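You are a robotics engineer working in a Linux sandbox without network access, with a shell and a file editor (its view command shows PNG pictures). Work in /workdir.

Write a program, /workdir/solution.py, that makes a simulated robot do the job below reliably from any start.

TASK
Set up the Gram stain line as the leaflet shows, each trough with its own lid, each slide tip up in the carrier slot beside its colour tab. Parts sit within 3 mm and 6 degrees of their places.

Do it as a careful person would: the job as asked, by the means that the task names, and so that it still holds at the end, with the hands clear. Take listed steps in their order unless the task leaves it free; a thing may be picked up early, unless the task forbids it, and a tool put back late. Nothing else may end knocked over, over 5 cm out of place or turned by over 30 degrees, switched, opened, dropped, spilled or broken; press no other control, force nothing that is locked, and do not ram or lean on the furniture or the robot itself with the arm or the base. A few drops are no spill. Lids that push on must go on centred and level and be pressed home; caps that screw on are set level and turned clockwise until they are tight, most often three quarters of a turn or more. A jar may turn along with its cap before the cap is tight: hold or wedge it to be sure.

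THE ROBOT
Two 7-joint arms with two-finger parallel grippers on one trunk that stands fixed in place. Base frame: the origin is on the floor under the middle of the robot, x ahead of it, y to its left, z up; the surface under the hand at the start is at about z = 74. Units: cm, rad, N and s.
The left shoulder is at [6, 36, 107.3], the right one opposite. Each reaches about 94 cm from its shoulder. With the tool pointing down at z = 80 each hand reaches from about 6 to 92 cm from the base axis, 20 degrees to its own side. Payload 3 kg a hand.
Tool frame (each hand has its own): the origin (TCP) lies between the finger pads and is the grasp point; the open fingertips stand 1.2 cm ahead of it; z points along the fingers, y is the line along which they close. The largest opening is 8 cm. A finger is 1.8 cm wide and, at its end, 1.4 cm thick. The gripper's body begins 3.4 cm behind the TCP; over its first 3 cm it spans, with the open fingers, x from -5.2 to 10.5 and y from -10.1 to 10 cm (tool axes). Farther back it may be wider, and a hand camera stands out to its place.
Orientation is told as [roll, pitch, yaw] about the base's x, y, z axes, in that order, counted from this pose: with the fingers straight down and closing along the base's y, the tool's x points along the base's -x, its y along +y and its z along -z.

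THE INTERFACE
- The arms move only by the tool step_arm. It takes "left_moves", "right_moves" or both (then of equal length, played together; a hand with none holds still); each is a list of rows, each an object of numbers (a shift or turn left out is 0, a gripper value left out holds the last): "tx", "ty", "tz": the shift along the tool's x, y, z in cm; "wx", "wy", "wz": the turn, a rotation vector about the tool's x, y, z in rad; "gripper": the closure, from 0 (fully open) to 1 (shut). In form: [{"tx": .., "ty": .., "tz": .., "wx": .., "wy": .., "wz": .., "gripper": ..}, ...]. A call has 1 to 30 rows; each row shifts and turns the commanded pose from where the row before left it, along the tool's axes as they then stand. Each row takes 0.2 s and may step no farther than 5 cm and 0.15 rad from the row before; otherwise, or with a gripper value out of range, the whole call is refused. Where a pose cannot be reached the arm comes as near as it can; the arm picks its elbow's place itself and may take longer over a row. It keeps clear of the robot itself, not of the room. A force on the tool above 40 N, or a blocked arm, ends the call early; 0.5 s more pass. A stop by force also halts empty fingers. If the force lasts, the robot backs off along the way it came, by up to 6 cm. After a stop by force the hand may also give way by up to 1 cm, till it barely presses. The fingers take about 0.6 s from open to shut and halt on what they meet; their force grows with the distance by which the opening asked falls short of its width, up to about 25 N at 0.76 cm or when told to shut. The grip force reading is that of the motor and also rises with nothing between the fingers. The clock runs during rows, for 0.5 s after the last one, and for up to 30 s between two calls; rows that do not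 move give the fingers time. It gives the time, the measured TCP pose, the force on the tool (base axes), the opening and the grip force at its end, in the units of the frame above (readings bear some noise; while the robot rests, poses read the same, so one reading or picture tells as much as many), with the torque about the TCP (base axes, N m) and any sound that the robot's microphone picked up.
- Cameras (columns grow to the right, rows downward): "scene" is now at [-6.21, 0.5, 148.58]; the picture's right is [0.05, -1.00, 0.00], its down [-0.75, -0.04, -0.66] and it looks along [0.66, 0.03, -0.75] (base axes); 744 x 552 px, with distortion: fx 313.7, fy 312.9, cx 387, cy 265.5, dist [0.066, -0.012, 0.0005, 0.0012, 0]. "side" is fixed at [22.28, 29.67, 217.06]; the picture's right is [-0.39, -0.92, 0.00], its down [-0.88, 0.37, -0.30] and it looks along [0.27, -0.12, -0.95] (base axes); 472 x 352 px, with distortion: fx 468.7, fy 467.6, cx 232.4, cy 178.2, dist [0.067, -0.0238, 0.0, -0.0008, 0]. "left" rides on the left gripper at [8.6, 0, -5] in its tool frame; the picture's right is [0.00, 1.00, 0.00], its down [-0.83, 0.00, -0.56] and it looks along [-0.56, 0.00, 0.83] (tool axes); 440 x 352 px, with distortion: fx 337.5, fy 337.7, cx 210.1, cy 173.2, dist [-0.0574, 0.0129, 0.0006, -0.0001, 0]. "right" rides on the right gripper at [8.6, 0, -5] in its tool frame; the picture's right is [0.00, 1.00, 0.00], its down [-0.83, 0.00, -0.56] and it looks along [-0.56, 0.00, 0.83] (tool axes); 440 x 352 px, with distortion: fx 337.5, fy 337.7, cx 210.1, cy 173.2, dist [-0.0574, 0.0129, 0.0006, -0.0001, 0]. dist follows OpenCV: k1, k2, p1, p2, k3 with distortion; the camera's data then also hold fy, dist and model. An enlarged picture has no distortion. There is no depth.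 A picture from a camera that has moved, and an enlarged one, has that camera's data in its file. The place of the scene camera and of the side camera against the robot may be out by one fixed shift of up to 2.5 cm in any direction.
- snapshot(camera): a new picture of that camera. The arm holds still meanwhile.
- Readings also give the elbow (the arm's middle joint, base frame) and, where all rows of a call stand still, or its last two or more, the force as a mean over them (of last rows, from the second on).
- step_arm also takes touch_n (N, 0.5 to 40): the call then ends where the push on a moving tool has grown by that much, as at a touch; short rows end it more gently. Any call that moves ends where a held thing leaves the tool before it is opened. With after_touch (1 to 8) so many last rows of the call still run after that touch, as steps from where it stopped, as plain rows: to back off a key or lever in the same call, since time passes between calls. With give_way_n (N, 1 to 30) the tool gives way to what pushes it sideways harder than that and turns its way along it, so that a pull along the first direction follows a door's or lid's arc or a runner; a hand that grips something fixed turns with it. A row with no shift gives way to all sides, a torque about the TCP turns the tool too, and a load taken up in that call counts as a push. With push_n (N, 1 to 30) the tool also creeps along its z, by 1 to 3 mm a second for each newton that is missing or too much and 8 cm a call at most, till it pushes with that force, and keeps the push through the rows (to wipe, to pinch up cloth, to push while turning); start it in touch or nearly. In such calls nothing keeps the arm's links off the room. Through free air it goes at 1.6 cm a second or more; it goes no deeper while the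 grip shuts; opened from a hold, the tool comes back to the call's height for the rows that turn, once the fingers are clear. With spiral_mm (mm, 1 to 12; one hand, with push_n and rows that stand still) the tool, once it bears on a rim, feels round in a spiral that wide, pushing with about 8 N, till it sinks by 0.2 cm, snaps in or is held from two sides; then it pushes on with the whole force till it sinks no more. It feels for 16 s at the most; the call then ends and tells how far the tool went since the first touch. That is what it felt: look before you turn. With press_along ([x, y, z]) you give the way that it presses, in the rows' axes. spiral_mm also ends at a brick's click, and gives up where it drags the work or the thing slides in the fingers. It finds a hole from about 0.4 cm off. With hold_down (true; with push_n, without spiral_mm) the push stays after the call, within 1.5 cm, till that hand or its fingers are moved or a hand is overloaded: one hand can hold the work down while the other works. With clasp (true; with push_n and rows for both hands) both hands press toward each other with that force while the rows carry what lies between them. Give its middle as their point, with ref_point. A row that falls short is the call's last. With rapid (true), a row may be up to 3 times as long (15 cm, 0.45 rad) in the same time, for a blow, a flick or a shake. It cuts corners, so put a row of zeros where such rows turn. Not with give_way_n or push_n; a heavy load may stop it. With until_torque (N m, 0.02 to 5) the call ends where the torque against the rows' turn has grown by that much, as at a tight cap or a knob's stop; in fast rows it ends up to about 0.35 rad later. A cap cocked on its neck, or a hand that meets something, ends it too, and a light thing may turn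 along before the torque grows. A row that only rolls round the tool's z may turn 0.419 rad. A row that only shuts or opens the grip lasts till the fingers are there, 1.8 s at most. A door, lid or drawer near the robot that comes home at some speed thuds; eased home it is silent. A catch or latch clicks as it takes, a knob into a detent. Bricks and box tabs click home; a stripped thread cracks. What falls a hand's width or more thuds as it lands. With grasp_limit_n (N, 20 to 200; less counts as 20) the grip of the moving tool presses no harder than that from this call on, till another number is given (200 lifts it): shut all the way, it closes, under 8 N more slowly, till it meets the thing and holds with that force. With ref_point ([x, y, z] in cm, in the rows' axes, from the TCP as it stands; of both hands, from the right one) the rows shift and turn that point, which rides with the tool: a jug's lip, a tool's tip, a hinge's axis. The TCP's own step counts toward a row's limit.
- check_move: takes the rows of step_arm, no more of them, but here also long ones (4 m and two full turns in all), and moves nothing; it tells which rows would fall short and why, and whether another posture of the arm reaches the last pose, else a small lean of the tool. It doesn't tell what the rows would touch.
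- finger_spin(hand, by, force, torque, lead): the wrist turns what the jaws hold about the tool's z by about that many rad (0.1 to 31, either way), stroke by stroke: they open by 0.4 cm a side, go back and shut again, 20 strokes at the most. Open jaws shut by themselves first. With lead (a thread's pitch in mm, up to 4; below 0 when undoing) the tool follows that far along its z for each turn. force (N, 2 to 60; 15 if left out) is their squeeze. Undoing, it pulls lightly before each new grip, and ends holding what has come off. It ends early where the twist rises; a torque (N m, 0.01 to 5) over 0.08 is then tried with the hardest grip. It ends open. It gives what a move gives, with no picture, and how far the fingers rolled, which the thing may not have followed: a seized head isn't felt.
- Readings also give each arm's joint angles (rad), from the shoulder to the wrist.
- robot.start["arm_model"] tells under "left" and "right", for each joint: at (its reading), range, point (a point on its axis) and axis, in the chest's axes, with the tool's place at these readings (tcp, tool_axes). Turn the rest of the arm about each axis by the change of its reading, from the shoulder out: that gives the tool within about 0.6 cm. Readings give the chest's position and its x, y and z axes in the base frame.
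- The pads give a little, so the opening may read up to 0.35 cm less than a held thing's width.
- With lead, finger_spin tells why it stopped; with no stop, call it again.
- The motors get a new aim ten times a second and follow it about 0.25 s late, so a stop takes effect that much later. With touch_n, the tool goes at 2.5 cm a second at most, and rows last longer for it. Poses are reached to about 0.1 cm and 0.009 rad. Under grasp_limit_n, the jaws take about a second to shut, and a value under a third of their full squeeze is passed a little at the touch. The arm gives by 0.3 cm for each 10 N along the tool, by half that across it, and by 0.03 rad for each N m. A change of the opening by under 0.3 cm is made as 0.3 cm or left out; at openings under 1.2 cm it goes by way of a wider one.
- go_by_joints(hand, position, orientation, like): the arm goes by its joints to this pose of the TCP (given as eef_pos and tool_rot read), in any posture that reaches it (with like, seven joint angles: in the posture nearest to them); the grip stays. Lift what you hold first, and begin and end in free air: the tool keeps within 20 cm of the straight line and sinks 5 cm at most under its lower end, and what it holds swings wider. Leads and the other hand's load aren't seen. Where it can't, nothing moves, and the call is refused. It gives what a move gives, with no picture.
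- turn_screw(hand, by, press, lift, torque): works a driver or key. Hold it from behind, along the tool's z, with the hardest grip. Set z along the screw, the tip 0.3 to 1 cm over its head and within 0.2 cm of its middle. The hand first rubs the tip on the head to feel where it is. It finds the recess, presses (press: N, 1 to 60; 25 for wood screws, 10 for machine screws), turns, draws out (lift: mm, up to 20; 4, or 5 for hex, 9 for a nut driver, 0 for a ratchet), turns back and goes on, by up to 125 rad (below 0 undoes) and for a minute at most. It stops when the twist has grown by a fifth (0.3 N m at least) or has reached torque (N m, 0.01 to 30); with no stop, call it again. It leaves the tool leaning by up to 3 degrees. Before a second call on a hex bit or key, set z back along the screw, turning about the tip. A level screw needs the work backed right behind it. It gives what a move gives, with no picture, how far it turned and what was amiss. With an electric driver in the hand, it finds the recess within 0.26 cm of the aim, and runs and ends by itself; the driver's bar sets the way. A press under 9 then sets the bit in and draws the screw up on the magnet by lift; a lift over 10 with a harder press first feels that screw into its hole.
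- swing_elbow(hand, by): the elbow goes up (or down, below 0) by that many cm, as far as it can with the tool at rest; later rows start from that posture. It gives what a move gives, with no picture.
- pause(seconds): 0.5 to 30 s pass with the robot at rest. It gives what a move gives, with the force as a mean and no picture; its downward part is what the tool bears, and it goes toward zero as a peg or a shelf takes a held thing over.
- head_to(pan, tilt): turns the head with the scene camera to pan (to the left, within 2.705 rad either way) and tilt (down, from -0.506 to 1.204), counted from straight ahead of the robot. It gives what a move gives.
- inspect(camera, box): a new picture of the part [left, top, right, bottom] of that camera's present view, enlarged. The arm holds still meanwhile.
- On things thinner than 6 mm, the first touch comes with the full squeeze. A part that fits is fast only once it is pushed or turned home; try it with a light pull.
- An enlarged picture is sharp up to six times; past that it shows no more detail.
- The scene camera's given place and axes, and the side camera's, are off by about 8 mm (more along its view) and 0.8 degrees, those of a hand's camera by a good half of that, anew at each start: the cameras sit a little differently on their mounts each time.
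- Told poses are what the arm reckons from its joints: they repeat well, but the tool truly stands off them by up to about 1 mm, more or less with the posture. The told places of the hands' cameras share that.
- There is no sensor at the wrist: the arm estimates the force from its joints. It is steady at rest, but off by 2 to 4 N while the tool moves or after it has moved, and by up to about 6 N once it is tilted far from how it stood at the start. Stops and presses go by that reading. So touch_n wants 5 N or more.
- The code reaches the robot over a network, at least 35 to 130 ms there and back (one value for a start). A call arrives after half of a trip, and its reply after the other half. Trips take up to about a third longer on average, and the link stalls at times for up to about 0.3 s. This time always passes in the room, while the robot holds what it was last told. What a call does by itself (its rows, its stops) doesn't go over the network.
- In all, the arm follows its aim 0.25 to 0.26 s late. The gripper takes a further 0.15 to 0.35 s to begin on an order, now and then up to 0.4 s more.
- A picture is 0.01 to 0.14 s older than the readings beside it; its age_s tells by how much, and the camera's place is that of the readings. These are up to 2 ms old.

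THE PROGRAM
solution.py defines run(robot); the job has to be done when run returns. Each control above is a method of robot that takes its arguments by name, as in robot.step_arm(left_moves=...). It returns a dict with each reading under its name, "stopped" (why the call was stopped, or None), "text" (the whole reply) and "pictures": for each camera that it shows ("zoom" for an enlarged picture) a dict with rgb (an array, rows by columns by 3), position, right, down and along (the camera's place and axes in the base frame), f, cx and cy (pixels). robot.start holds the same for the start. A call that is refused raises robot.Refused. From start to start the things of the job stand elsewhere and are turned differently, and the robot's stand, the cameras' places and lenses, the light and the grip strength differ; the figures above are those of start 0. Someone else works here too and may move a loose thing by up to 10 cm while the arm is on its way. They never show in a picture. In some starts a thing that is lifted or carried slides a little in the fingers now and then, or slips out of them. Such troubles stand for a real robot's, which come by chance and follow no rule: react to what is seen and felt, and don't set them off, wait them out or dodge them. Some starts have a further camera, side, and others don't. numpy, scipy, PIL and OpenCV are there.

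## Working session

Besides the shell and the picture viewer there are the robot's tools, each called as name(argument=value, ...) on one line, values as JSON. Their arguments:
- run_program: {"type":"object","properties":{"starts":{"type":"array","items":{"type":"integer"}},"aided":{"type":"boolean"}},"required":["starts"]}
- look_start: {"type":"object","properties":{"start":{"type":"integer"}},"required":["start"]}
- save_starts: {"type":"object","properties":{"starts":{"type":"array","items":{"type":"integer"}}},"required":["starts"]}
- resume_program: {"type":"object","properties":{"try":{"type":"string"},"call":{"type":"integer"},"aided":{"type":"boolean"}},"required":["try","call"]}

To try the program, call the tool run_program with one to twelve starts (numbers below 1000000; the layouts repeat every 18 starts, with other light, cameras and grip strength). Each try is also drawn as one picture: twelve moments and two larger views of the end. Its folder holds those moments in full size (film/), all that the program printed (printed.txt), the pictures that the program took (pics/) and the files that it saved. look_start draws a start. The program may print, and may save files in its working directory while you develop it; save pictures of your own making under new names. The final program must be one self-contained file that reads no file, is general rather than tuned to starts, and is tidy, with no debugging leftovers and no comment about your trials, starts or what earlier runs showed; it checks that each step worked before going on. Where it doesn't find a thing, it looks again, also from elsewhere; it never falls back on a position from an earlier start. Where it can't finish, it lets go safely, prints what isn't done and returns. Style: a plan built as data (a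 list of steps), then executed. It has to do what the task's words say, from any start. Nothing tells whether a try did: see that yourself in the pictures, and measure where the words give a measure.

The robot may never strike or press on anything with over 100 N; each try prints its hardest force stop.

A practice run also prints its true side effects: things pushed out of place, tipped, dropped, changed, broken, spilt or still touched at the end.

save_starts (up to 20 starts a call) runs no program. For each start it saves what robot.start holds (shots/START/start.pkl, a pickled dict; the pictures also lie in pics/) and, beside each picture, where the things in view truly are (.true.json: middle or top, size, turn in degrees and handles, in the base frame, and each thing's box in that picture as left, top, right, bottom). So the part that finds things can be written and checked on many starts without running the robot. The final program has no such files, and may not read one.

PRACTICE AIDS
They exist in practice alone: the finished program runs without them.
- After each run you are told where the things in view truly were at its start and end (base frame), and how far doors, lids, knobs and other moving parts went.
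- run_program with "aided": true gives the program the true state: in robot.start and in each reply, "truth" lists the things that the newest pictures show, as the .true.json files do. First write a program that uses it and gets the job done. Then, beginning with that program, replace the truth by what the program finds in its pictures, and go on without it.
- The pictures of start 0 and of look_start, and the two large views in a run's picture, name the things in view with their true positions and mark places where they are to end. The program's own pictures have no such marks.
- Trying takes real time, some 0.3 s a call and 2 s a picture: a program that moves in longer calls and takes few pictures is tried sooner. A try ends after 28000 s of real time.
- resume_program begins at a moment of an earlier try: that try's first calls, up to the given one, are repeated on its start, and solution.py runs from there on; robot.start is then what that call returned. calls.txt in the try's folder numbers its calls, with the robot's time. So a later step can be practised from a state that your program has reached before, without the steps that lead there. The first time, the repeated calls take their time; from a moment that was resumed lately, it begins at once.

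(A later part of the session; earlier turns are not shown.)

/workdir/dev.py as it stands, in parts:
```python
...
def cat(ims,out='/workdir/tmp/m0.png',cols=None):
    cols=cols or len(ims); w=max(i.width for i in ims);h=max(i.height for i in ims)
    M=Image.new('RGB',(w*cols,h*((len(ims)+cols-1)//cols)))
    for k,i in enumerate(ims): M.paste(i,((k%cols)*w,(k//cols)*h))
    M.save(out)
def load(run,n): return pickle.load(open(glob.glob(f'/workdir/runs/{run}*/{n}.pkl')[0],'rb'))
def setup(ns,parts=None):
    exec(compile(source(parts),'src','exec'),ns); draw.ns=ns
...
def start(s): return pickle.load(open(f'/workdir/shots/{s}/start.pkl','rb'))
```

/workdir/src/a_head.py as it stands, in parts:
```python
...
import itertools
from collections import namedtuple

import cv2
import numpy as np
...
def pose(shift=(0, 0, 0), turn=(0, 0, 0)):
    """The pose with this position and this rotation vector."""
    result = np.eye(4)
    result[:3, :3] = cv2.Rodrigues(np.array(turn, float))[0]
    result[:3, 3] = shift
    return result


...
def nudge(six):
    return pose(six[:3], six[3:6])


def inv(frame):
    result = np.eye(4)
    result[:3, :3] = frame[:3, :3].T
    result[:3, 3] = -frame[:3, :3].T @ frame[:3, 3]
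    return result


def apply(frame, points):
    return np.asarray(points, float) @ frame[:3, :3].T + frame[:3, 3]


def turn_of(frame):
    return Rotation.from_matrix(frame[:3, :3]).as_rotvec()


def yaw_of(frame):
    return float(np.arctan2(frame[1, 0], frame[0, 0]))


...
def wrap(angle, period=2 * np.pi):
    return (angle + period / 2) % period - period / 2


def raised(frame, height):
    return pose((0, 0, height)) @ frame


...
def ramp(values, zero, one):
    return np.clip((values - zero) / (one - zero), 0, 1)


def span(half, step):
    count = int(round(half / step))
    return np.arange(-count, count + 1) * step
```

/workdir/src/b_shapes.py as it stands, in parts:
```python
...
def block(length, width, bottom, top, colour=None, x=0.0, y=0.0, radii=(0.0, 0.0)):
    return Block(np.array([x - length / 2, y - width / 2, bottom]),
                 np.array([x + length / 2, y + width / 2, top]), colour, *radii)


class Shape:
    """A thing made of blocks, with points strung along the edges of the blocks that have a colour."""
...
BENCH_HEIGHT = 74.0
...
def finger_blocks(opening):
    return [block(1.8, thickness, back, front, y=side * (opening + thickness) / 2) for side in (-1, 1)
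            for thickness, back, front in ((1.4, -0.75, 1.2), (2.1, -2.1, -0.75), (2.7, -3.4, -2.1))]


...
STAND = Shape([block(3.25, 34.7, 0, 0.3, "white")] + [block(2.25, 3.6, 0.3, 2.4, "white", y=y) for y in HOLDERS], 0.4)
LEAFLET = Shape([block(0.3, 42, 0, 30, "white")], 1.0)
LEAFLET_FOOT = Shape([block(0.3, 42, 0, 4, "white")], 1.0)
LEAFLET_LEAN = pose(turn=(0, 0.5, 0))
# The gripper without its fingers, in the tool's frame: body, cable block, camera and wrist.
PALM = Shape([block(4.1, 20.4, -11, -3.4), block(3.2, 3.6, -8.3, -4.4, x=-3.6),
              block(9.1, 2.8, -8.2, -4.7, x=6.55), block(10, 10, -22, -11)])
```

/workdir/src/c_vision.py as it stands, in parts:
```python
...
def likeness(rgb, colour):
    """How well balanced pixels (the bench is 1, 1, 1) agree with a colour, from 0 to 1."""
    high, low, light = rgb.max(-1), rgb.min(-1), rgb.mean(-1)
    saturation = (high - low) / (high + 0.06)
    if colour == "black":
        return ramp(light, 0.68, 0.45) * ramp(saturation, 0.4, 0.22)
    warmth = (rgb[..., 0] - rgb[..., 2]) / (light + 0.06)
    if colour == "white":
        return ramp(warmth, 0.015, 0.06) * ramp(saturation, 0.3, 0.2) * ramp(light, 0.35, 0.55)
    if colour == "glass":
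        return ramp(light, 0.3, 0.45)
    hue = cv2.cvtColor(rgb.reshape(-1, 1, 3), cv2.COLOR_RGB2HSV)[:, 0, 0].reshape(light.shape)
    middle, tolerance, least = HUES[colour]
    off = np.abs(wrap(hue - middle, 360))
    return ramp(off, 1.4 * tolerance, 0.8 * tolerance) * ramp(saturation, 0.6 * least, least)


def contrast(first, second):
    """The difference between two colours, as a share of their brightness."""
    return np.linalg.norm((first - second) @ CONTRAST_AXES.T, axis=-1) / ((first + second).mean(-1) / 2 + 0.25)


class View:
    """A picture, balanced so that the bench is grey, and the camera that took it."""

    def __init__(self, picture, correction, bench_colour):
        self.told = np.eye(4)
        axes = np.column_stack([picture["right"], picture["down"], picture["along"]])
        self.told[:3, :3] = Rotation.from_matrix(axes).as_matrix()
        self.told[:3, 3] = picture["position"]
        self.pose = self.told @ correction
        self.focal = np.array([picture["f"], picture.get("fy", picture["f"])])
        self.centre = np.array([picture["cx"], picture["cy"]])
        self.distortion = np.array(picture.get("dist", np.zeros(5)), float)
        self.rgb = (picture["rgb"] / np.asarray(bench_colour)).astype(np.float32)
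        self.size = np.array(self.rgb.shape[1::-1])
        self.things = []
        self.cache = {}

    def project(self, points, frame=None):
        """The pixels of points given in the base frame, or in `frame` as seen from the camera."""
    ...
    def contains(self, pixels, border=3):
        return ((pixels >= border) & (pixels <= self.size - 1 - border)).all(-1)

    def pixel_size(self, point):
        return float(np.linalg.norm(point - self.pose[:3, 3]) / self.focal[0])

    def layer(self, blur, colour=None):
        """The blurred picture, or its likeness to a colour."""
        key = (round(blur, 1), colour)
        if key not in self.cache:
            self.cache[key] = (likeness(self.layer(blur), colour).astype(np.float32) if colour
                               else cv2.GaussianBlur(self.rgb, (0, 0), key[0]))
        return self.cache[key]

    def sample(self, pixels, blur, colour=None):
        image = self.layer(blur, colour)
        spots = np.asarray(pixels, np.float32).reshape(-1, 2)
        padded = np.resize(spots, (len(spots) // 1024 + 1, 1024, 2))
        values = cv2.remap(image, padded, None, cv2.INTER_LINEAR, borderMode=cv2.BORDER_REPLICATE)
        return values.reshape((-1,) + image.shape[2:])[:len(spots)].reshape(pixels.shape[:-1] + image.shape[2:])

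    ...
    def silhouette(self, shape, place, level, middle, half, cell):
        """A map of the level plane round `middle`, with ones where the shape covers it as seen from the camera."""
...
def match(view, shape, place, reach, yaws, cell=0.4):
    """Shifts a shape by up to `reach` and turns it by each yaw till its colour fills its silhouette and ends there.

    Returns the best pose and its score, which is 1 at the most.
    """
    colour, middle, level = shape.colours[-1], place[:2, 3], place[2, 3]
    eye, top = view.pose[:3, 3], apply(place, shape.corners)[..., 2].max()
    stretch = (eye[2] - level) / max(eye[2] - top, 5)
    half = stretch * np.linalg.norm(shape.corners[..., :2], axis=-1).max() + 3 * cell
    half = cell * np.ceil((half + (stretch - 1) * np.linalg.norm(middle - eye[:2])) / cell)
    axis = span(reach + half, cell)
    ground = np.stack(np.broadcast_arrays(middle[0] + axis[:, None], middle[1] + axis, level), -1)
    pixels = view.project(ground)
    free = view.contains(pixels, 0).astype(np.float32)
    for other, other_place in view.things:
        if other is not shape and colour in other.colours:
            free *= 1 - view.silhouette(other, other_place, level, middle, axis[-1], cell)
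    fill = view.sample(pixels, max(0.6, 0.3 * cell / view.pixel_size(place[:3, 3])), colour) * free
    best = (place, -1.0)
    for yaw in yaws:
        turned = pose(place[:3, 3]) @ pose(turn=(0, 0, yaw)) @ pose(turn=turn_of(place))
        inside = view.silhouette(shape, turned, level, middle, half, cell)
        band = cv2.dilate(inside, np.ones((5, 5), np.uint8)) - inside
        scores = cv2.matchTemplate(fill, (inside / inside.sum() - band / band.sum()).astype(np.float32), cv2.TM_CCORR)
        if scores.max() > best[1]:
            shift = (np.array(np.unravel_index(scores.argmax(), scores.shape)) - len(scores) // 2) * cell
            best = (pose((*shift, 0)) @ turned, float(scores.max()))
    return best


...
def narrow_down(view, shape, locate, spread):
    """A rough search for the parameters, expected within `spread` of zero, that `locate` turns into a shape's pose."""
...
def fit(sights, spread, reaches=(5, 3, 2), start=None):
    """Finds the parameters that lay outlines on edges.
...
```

View /workdir/tmp/m0.png

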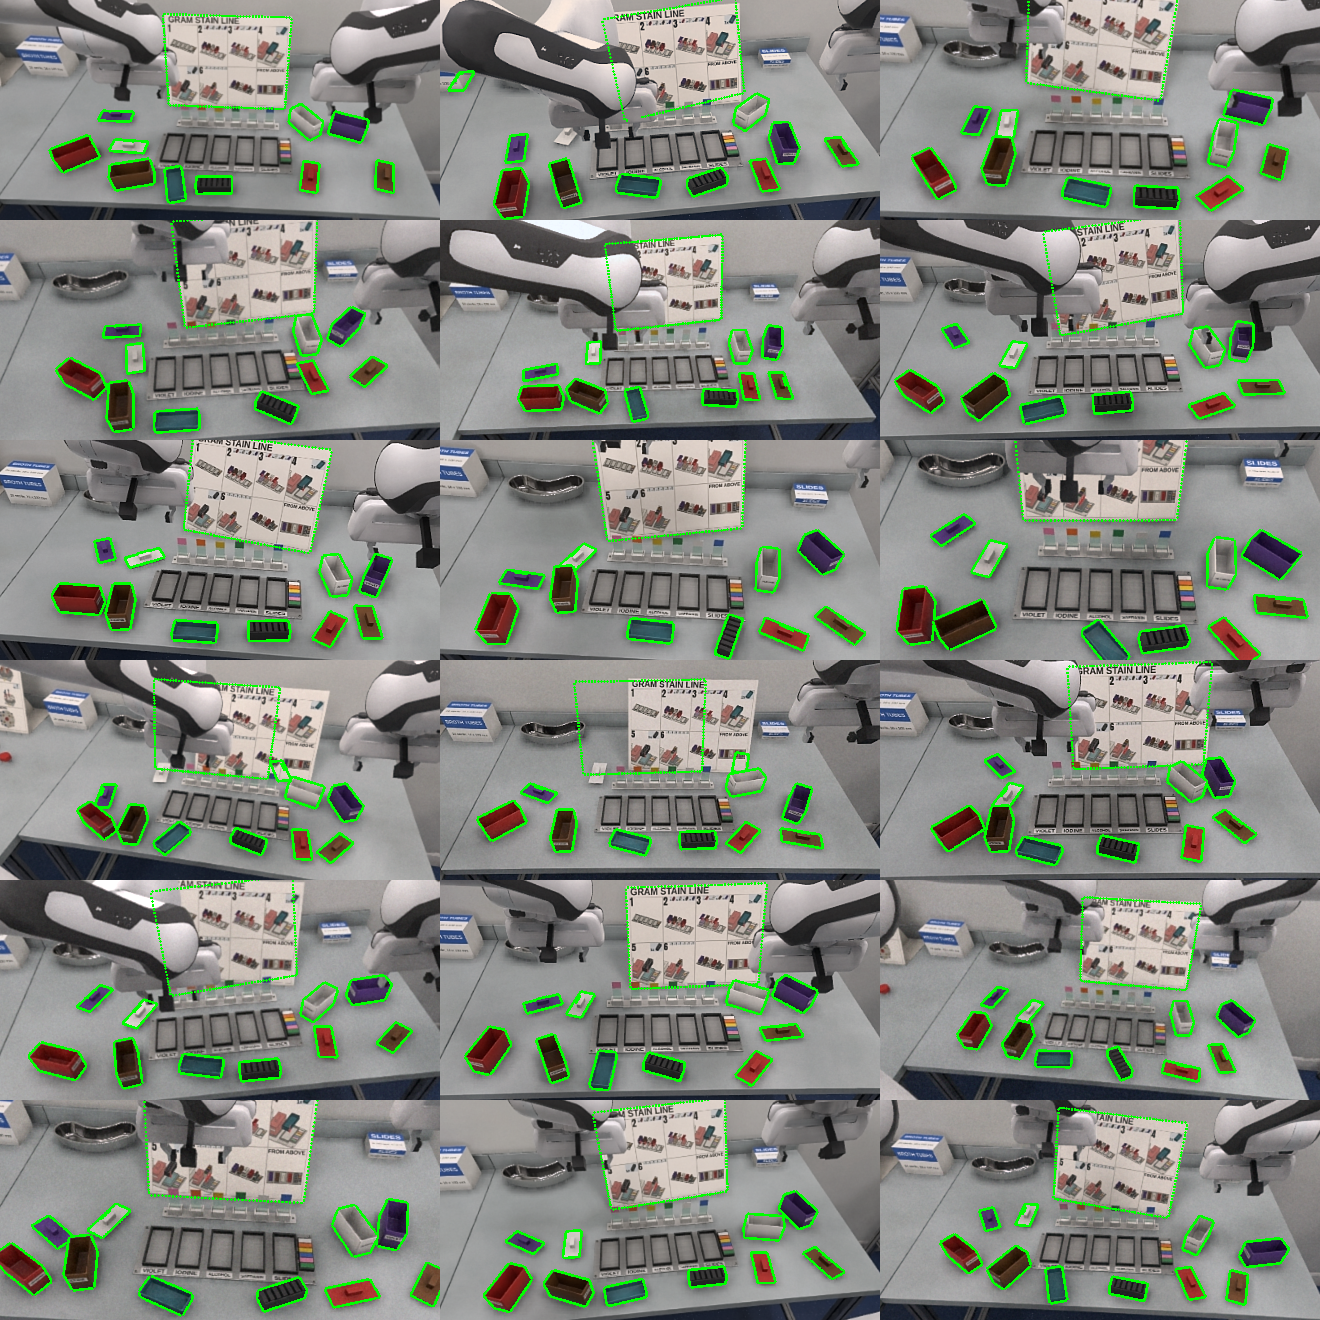

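```bash
cd /workdir; cat > tmp/t5.py <<'EOF'
import sys; sys.path.insert(0,'/workdir')
from dev import *
setup(globals(),'abc')
cal=pickle.load(open('/workdir/tmp/scal.pkl','rb')); ims=[]
for s in (0,2,7,9,10,14,16,17):
    C,col,R=cal[s]; v=View(start(s)['pictures']['scene'],C,col)
    rgb=v.layer(1.0); light=rgb.mean(-1); w=(rgb[...,0]-rgb[...,2])/(light+.06)
    c=v.project(R[:3,3]).astype(int); box=(c[0]-140,c[1]-170,c[0]+140,c[1]+20)
    ims.append(Image.fromarray(cv2.applyColorMap((np.clip(w/.2,0,1)*255).astype(np.uint8),cv2.COLORMAP_JET)[...,::-1]).crop(box))
cat(ims,cols=4)
EOF
python tmp/t5.py
```

```text
(no output)
```

View /workdir/tmp/m0.png

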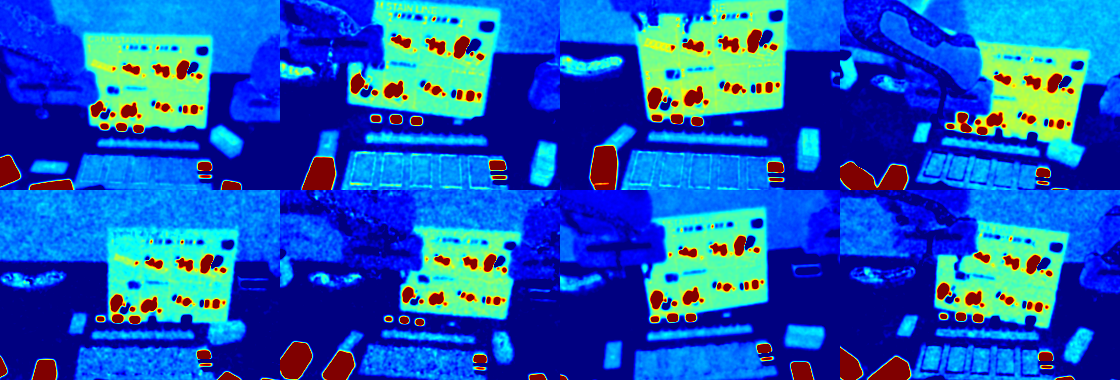

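```bash
cd /workdir; python - <<'EOF'
s=open('src/c_vision.py').read()
s=s.replace('''    if colour == "glass":''','''    if colour == "paper":
        return ramp(warmth, 0.055, 0.09)
    if colour == "glass":''')
s=s.replace('''    free = view.contains(pixels, 0).astype(np.float32)
    for other, other_place in view.things:
        if other is not shape and colour in other.colours:
            free *= 1 - view.silhouette(other, other_place, level, middle, axis[-1], cell)
    fill = view.sample(pixels, max(0.6, 0.3 * cell / view.pixel_size(place[:3, 3])), colour) * free
    best = (place, -1.0)
    for yaw in yaws:
''','''    fill = view.sample(pixels, max(0.6, 0.3 * cell / view.pixel_size(place[:3, 3])), colour) * view.contains(pixels, 0)
    for other, other_place in view.things:
        if other is not shape and (colour in other.colours or other is LEAFLET):
            fill *= 1 - view.silhouette(other, other_place, level, middle, axis[-1], cell)
    best = (place, 0.0)
    for yaw in yaws if fill.sum() * cell ** 2 > 12 else ():
''')
s=s.rstrip('\n')+'''


def settle(view, shape, place, spread, reaches=(4, 3, 2)):
    """Fits a shape that stands within `spread` of a pose. Returns its pose and the share of its outline that fits."""
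    values, shares = fit([(view, shape, lambda v: (view.pose, place @ nudge(v)))], spread, reaches)
    return place @ nudge(values), shares[0]


def track(view, shape, place, spread):
    """As settle, for a shape whose outline may lie many pixels off."""
    start = narrow_down(view, shape, lambda v: place @ nudge(v), spread)
    values, shares = fit([(view, shape, lambda v: (view.pose, place @ nudge(v)))], spread, start=start)
    return place @ nudge(values), shares[0]


def search(view, shape, middles, reach):
    """Looks for an upright shape, turned any way, within `reach` of the poses. Returns the best pose and its merit."""
    half_turn = np.arange(12) * np.pi / 12
    leads = sorted((match(view, shape, middle, reach, half_turn, 0.5) for middle in middles), key=lambda m: -m[1])
    best = (None, 0.0)
    for place, score in leads[:3]:
        if score > 0.25:
            place, score = match(view, shape, place, 1.5, span(0.2, 0.04), 0.25)
            place, share = settle(view, shape, place, (0.4, 0.4, 0, 0, 0, 0.05), (6, 4, 2))
            best = max(best, (place, score * share), key=lambda m: m[1])
    return best


'''
open('src/c_vision.py','w').write(s)
s=open('src/b_shapes.py').read()
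s=s.replace('''LEAFLET = Shape([block(0.3, 42, 0, 30, "white")], 1.0)
LEAFLET_FOOT = Shape([block(0.3, 42, 0, 4, "white")], 1.0)
LEAFLET_LEAN = pose(turn=(0, 0.5, 0))''','''LEAFLET = Shape([block(0.3, 42, 0, 30, "paper")], 1.0)
LEAFLET_LEAN = pose(turn=(0, 0.52, 0))''')
open('src/b_shapes.py','w').write(s)
EOF
cat > src/d_hand.py <<'EOF'
# ---------------------------------------------------------------- moving

DOWN = pose(turn=(0, np.pi, 0))
CAMERA_MOUNT = np.array([[0, -0.8271, -0.562, 8.615], [1, 0, 0, 0], [0, -0.562, 0.8271, -5], [0, 0, 0, 1]])
FULL_OPENING = 8.0
TOUCH = 7.0


class Trouble(Exception):
    """Something did not go as it should."""


def tool_pose(x, y, z, roll=0.0, pitch=0.0, yaw=0.0):
    return pose((x, y, z), Rotation.from_euler("xyz", (roll, pitch, yaw)).as_rotvec()) @ DOWN


def backed(tool, distance):
    return tool @ pose((0, 0, -distance))


def at_height(frame, height):
    return raised(frame, height - frame[2, 3])


def rows_between(poses):
    steps = [inv(before) @ after for before, after in zip(poses, poses[1:])]
    return [dict(zip(("tx", "ty", "tz", "wx", "wy", "wz"), map(float, (*step[:3, 3], *turn_of(step)))))
            for step in steps]


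@lru_cache(maxsize=None)
def gripper_shape(opening):
    return Shape(PALM.blocks + finger_blocks(opening))


class Camera:
    """What is known about one camera: how it sits on its mount and how it shows the bench."""

    def __init__(self):
        self.correction = np.eye(4)
        self.bench_colour = np.ones(3)

    def view(self, picture):
        return View(picture, self.correction, self.bench_colour)

    def balance(self, picture, points):
        """Takes the prevailing colour at these points for that of the bench."""
        view = View(picture, self.correction, np.ones(3))
        pixels = view.project(points)
        colours = view.sample(pixels, 1.5)[view.contains(pixels)]
        if len(colours) < 20:
            return
        chosen = colours
        for tolerance in (0.5, 0.25, 0.15):
            apart = contrast(colours / np.median(chosen, 0).clip(1), np.ones(3))
            chosen = colours[apart <= max(tolerance, np.quantile(apart, 0.2))]
        self.bench_colour = chosen.mean(0).clip(1)


class Hand:
    """One arm with its gripper and camera. `aim` is the pose that the tool was last sent to."""

    def __init__(self, robot, name):
        self.robot, self.name = robot, name
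        self.side = 1 if name == "left" else -1
        self.shoulder = np.add(robot.start["chest position"], robot.start["arm_model"][name]["point"][0])
        self.rest = tool_pose(self.shoulder[0] + 26, self.shoulder[1] + 14 * self.side, BENCH_HEIGHT + 30)
        self.camera = Camera()
        self.load = self.held = None
        self.read(robot.start)
        self.aim = self.measured

    def read(self, reply):
        self.measured = tool_pose(*reply[self.name + "_eef_pos"], *reply[self.name + "_tool_rot"])
        self.opening = reply[self.name + "_opening"]
        self.force = np.array(reply[self.name + "_force"])

    def shape(self):
        return gripper_shape(round(self.opening, 1))

    def easy_yaw(self, tool):
        """The yaw at which the wrist stands in the middle of its range."""
        x, y = tool[:2, 3] - self.shoulder[:2]
        return np.arctan2(y, x) - self.side * np.pi / 4

    def coordinates(self, tool):
        roll, pitch, yaw = Rotation.from_matrix((tool @ DOWN)[:3, :3]).as_euler("xyz")
        easy = self.easy_yaw(tool)
        return np.array([*tool[:3, 3], roll, pitch, easy + wrap(yaw - easy)])

    def strain(self, tool):
        """How awkward a tool pose is for the arm: 0 if it is easy, infinite if it is out of reach."""
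        flange = backed(tool, 20.7)[:3, 3] - self.shoulder
        along = flange @ tool[:3, 2]
        stretch = np.hypot(along, np.linalg.norm(flange - along * tool[:3, 2]) - 8.8)
        twist = abs(wrap(yaw_of(tool @ DOWN) - self.easy_yaw(tool)))
        if stretch > 70.5 or twist > 2.6:
            return np.inf
        return float(1.5 * ramp(stretch, 66, 70.5) + 2 * ramp(stretch, 28, 18) + 1.5 * ramp(twist, 1.6, 2.6))

    def leg(self, start, end, stride):
        """The poses along a straight way that begins and ends gently and never winds the wrist past its range."""
        first, last = self.coordinates(start), self.coordinates(end)
        length = max(np.linalg.norm((last - first)[:3]) / stride, np.linalg.norm((last - first)[3:]) / 0.125)
        if length < 0.002:
            return []
        count = int(np.ceil(length)) + 2
        speeds = np.minimum(np.arange(1, count + 1), np.arange(count, 0, -1)).clip(max=3)
        return [tool_pose(*(first + share * (last - first))) for share in np.cumsum(speeds) / speeds.sum()]

    def can_follow(self, waypoints):
        poses = [self.aim]
        for waypoint in waypoints:
            way = self.leg(poses[-1], waypoint, 20)
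            poses += way[:-1][3::8] + [waypoint]
        reply = self.robot.check_move(**{self.name + "_moves": rows_between(poses)[:30]})
        return "fall short" not in reply["text"]

    def play(self, poses, opening=None, **options):
        """Takes the tool through the poses. Returns whether a touch ended that."""
        rows = rows_between([self.aim] + poses)
        if opening is not None:
            rows[0]["gripper"] = float(1 - opening / FULL_OPENING)
        reply = self.robot.step_arm(**{self.name + "_moves": rows}, **options)
        self.read(reply)
        miss = inv(poses[-1]) @ self.measured
        short = np.linalg.norm(miss[:3, 3]) > 0.6 or np.linalg.norm(turn_of(miss)) > 0.04
        self.aim = self.measured if reply["stopped"] or short else poses[-1]
        if reply["stopped"] and "left the tool" in reply["stopped"]:
            raise Trouble(f"it slipped out of the {self.name} hand")
        if reply["stopped"] and "touch_n" in options:
            return True
        if reply["stopped"] or short:
            raise Trouble(f"the {self.name} arm was stopped or fell short ({reply['stopped']})")
        return False

    def move(self, waypoints, stride=4.5, opening=None):
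        """Goes through the waypoints in free air."""
        queue, start = [], self.aim
        for waypoint in waypoints:
            way, start = self.leg(start, waypoint, stride), waypoint
            if queue and len(queue) + len(way) > 29:
                self.play(queue, opening)
                queue = []
            queue += way
            while len(queue) > 29:
                self.play(queue[:29], opening)
                queue = queue[29:]
        self.play(queue + [start], opening)

    def feel(self, target, stride=0.5, touch=TOUCH):
        """Goes slowly toward a pose. Returns whether it met something on the way."""
        first, last = self.coordinates(self.aim), self.coordinates(target)
        count = int(max(np.linalg.norm((last - first)[:3]) / stride, np.linalg.norm((last - first)[3:]) / 0.04)) + 1
        poses = [tool_pose(*(first + share * (last - first))) for share in np.arange(1, count + 1) / count]
        return any(self.play(poses[index:index + 30], touch_n=touch) for index in range(0, count, 30))

    def grip(self, opening, **options):
        row = {"gripper": float(np.clip(1 - opening / FULL_OPENING, 0, 1))}
        self.read(self.robot.step_arm(**{self.name + "_moves": [row]}, **options))

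    def picture(self):
        """A picture from the hand's camera. Its pose also tells that of the tool, more finely than the readings."""
        picture = self.robot.snapshot(camera=self.name)["pictures"][self.name]
        self.aim = camera_pose(picture) @ inv(CAMERA_MOUNT)
        return picture

    def facing(self, target, distance, yaw, pitch):
        """The tool pose from which the camera looks straight at a point."""
        tool = tool_pose(0, 0, 0, 0, pitch, yaw)
        return pose(target - apply(tool @ CAMERA_MOUNT, (0, 0, distance))) @ tool


EOF
python - <<'EOF'
s=open('/workdir/src/a_head.py').read()
s=s.replace("from collections import namedtuple\n","from collections import namedtuple\nfrom functools import lru_cache\n")
open('/workdir/src/a_head.py','w').write(s)
s=open('/workdir/src/c_vision.py').read()
s=s.replace('''class View:''','''def camera_pose(picture):
    axes = np.column_stack([picture["right"], picture["down"], picture["along"]])
    return pose(picture["position"], Rotation.from_matrix(axes).as_rotvec())


class View:''')
s=s.replace('''        self.told = np.eye(4)
        axes = np.column_stack([picture["right"], picture["down"], picture["along"]])
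        self.told[:3, :3] = Rotation.from_matrix(axes).as_matrix()
        self.told[:3, 3] = picture["position"]
''','''        self.told = camera_pose(picture)
''')
open('/workdir/src/c_vision.py','w').write(s)
EOF
```

```text
(no output)
```

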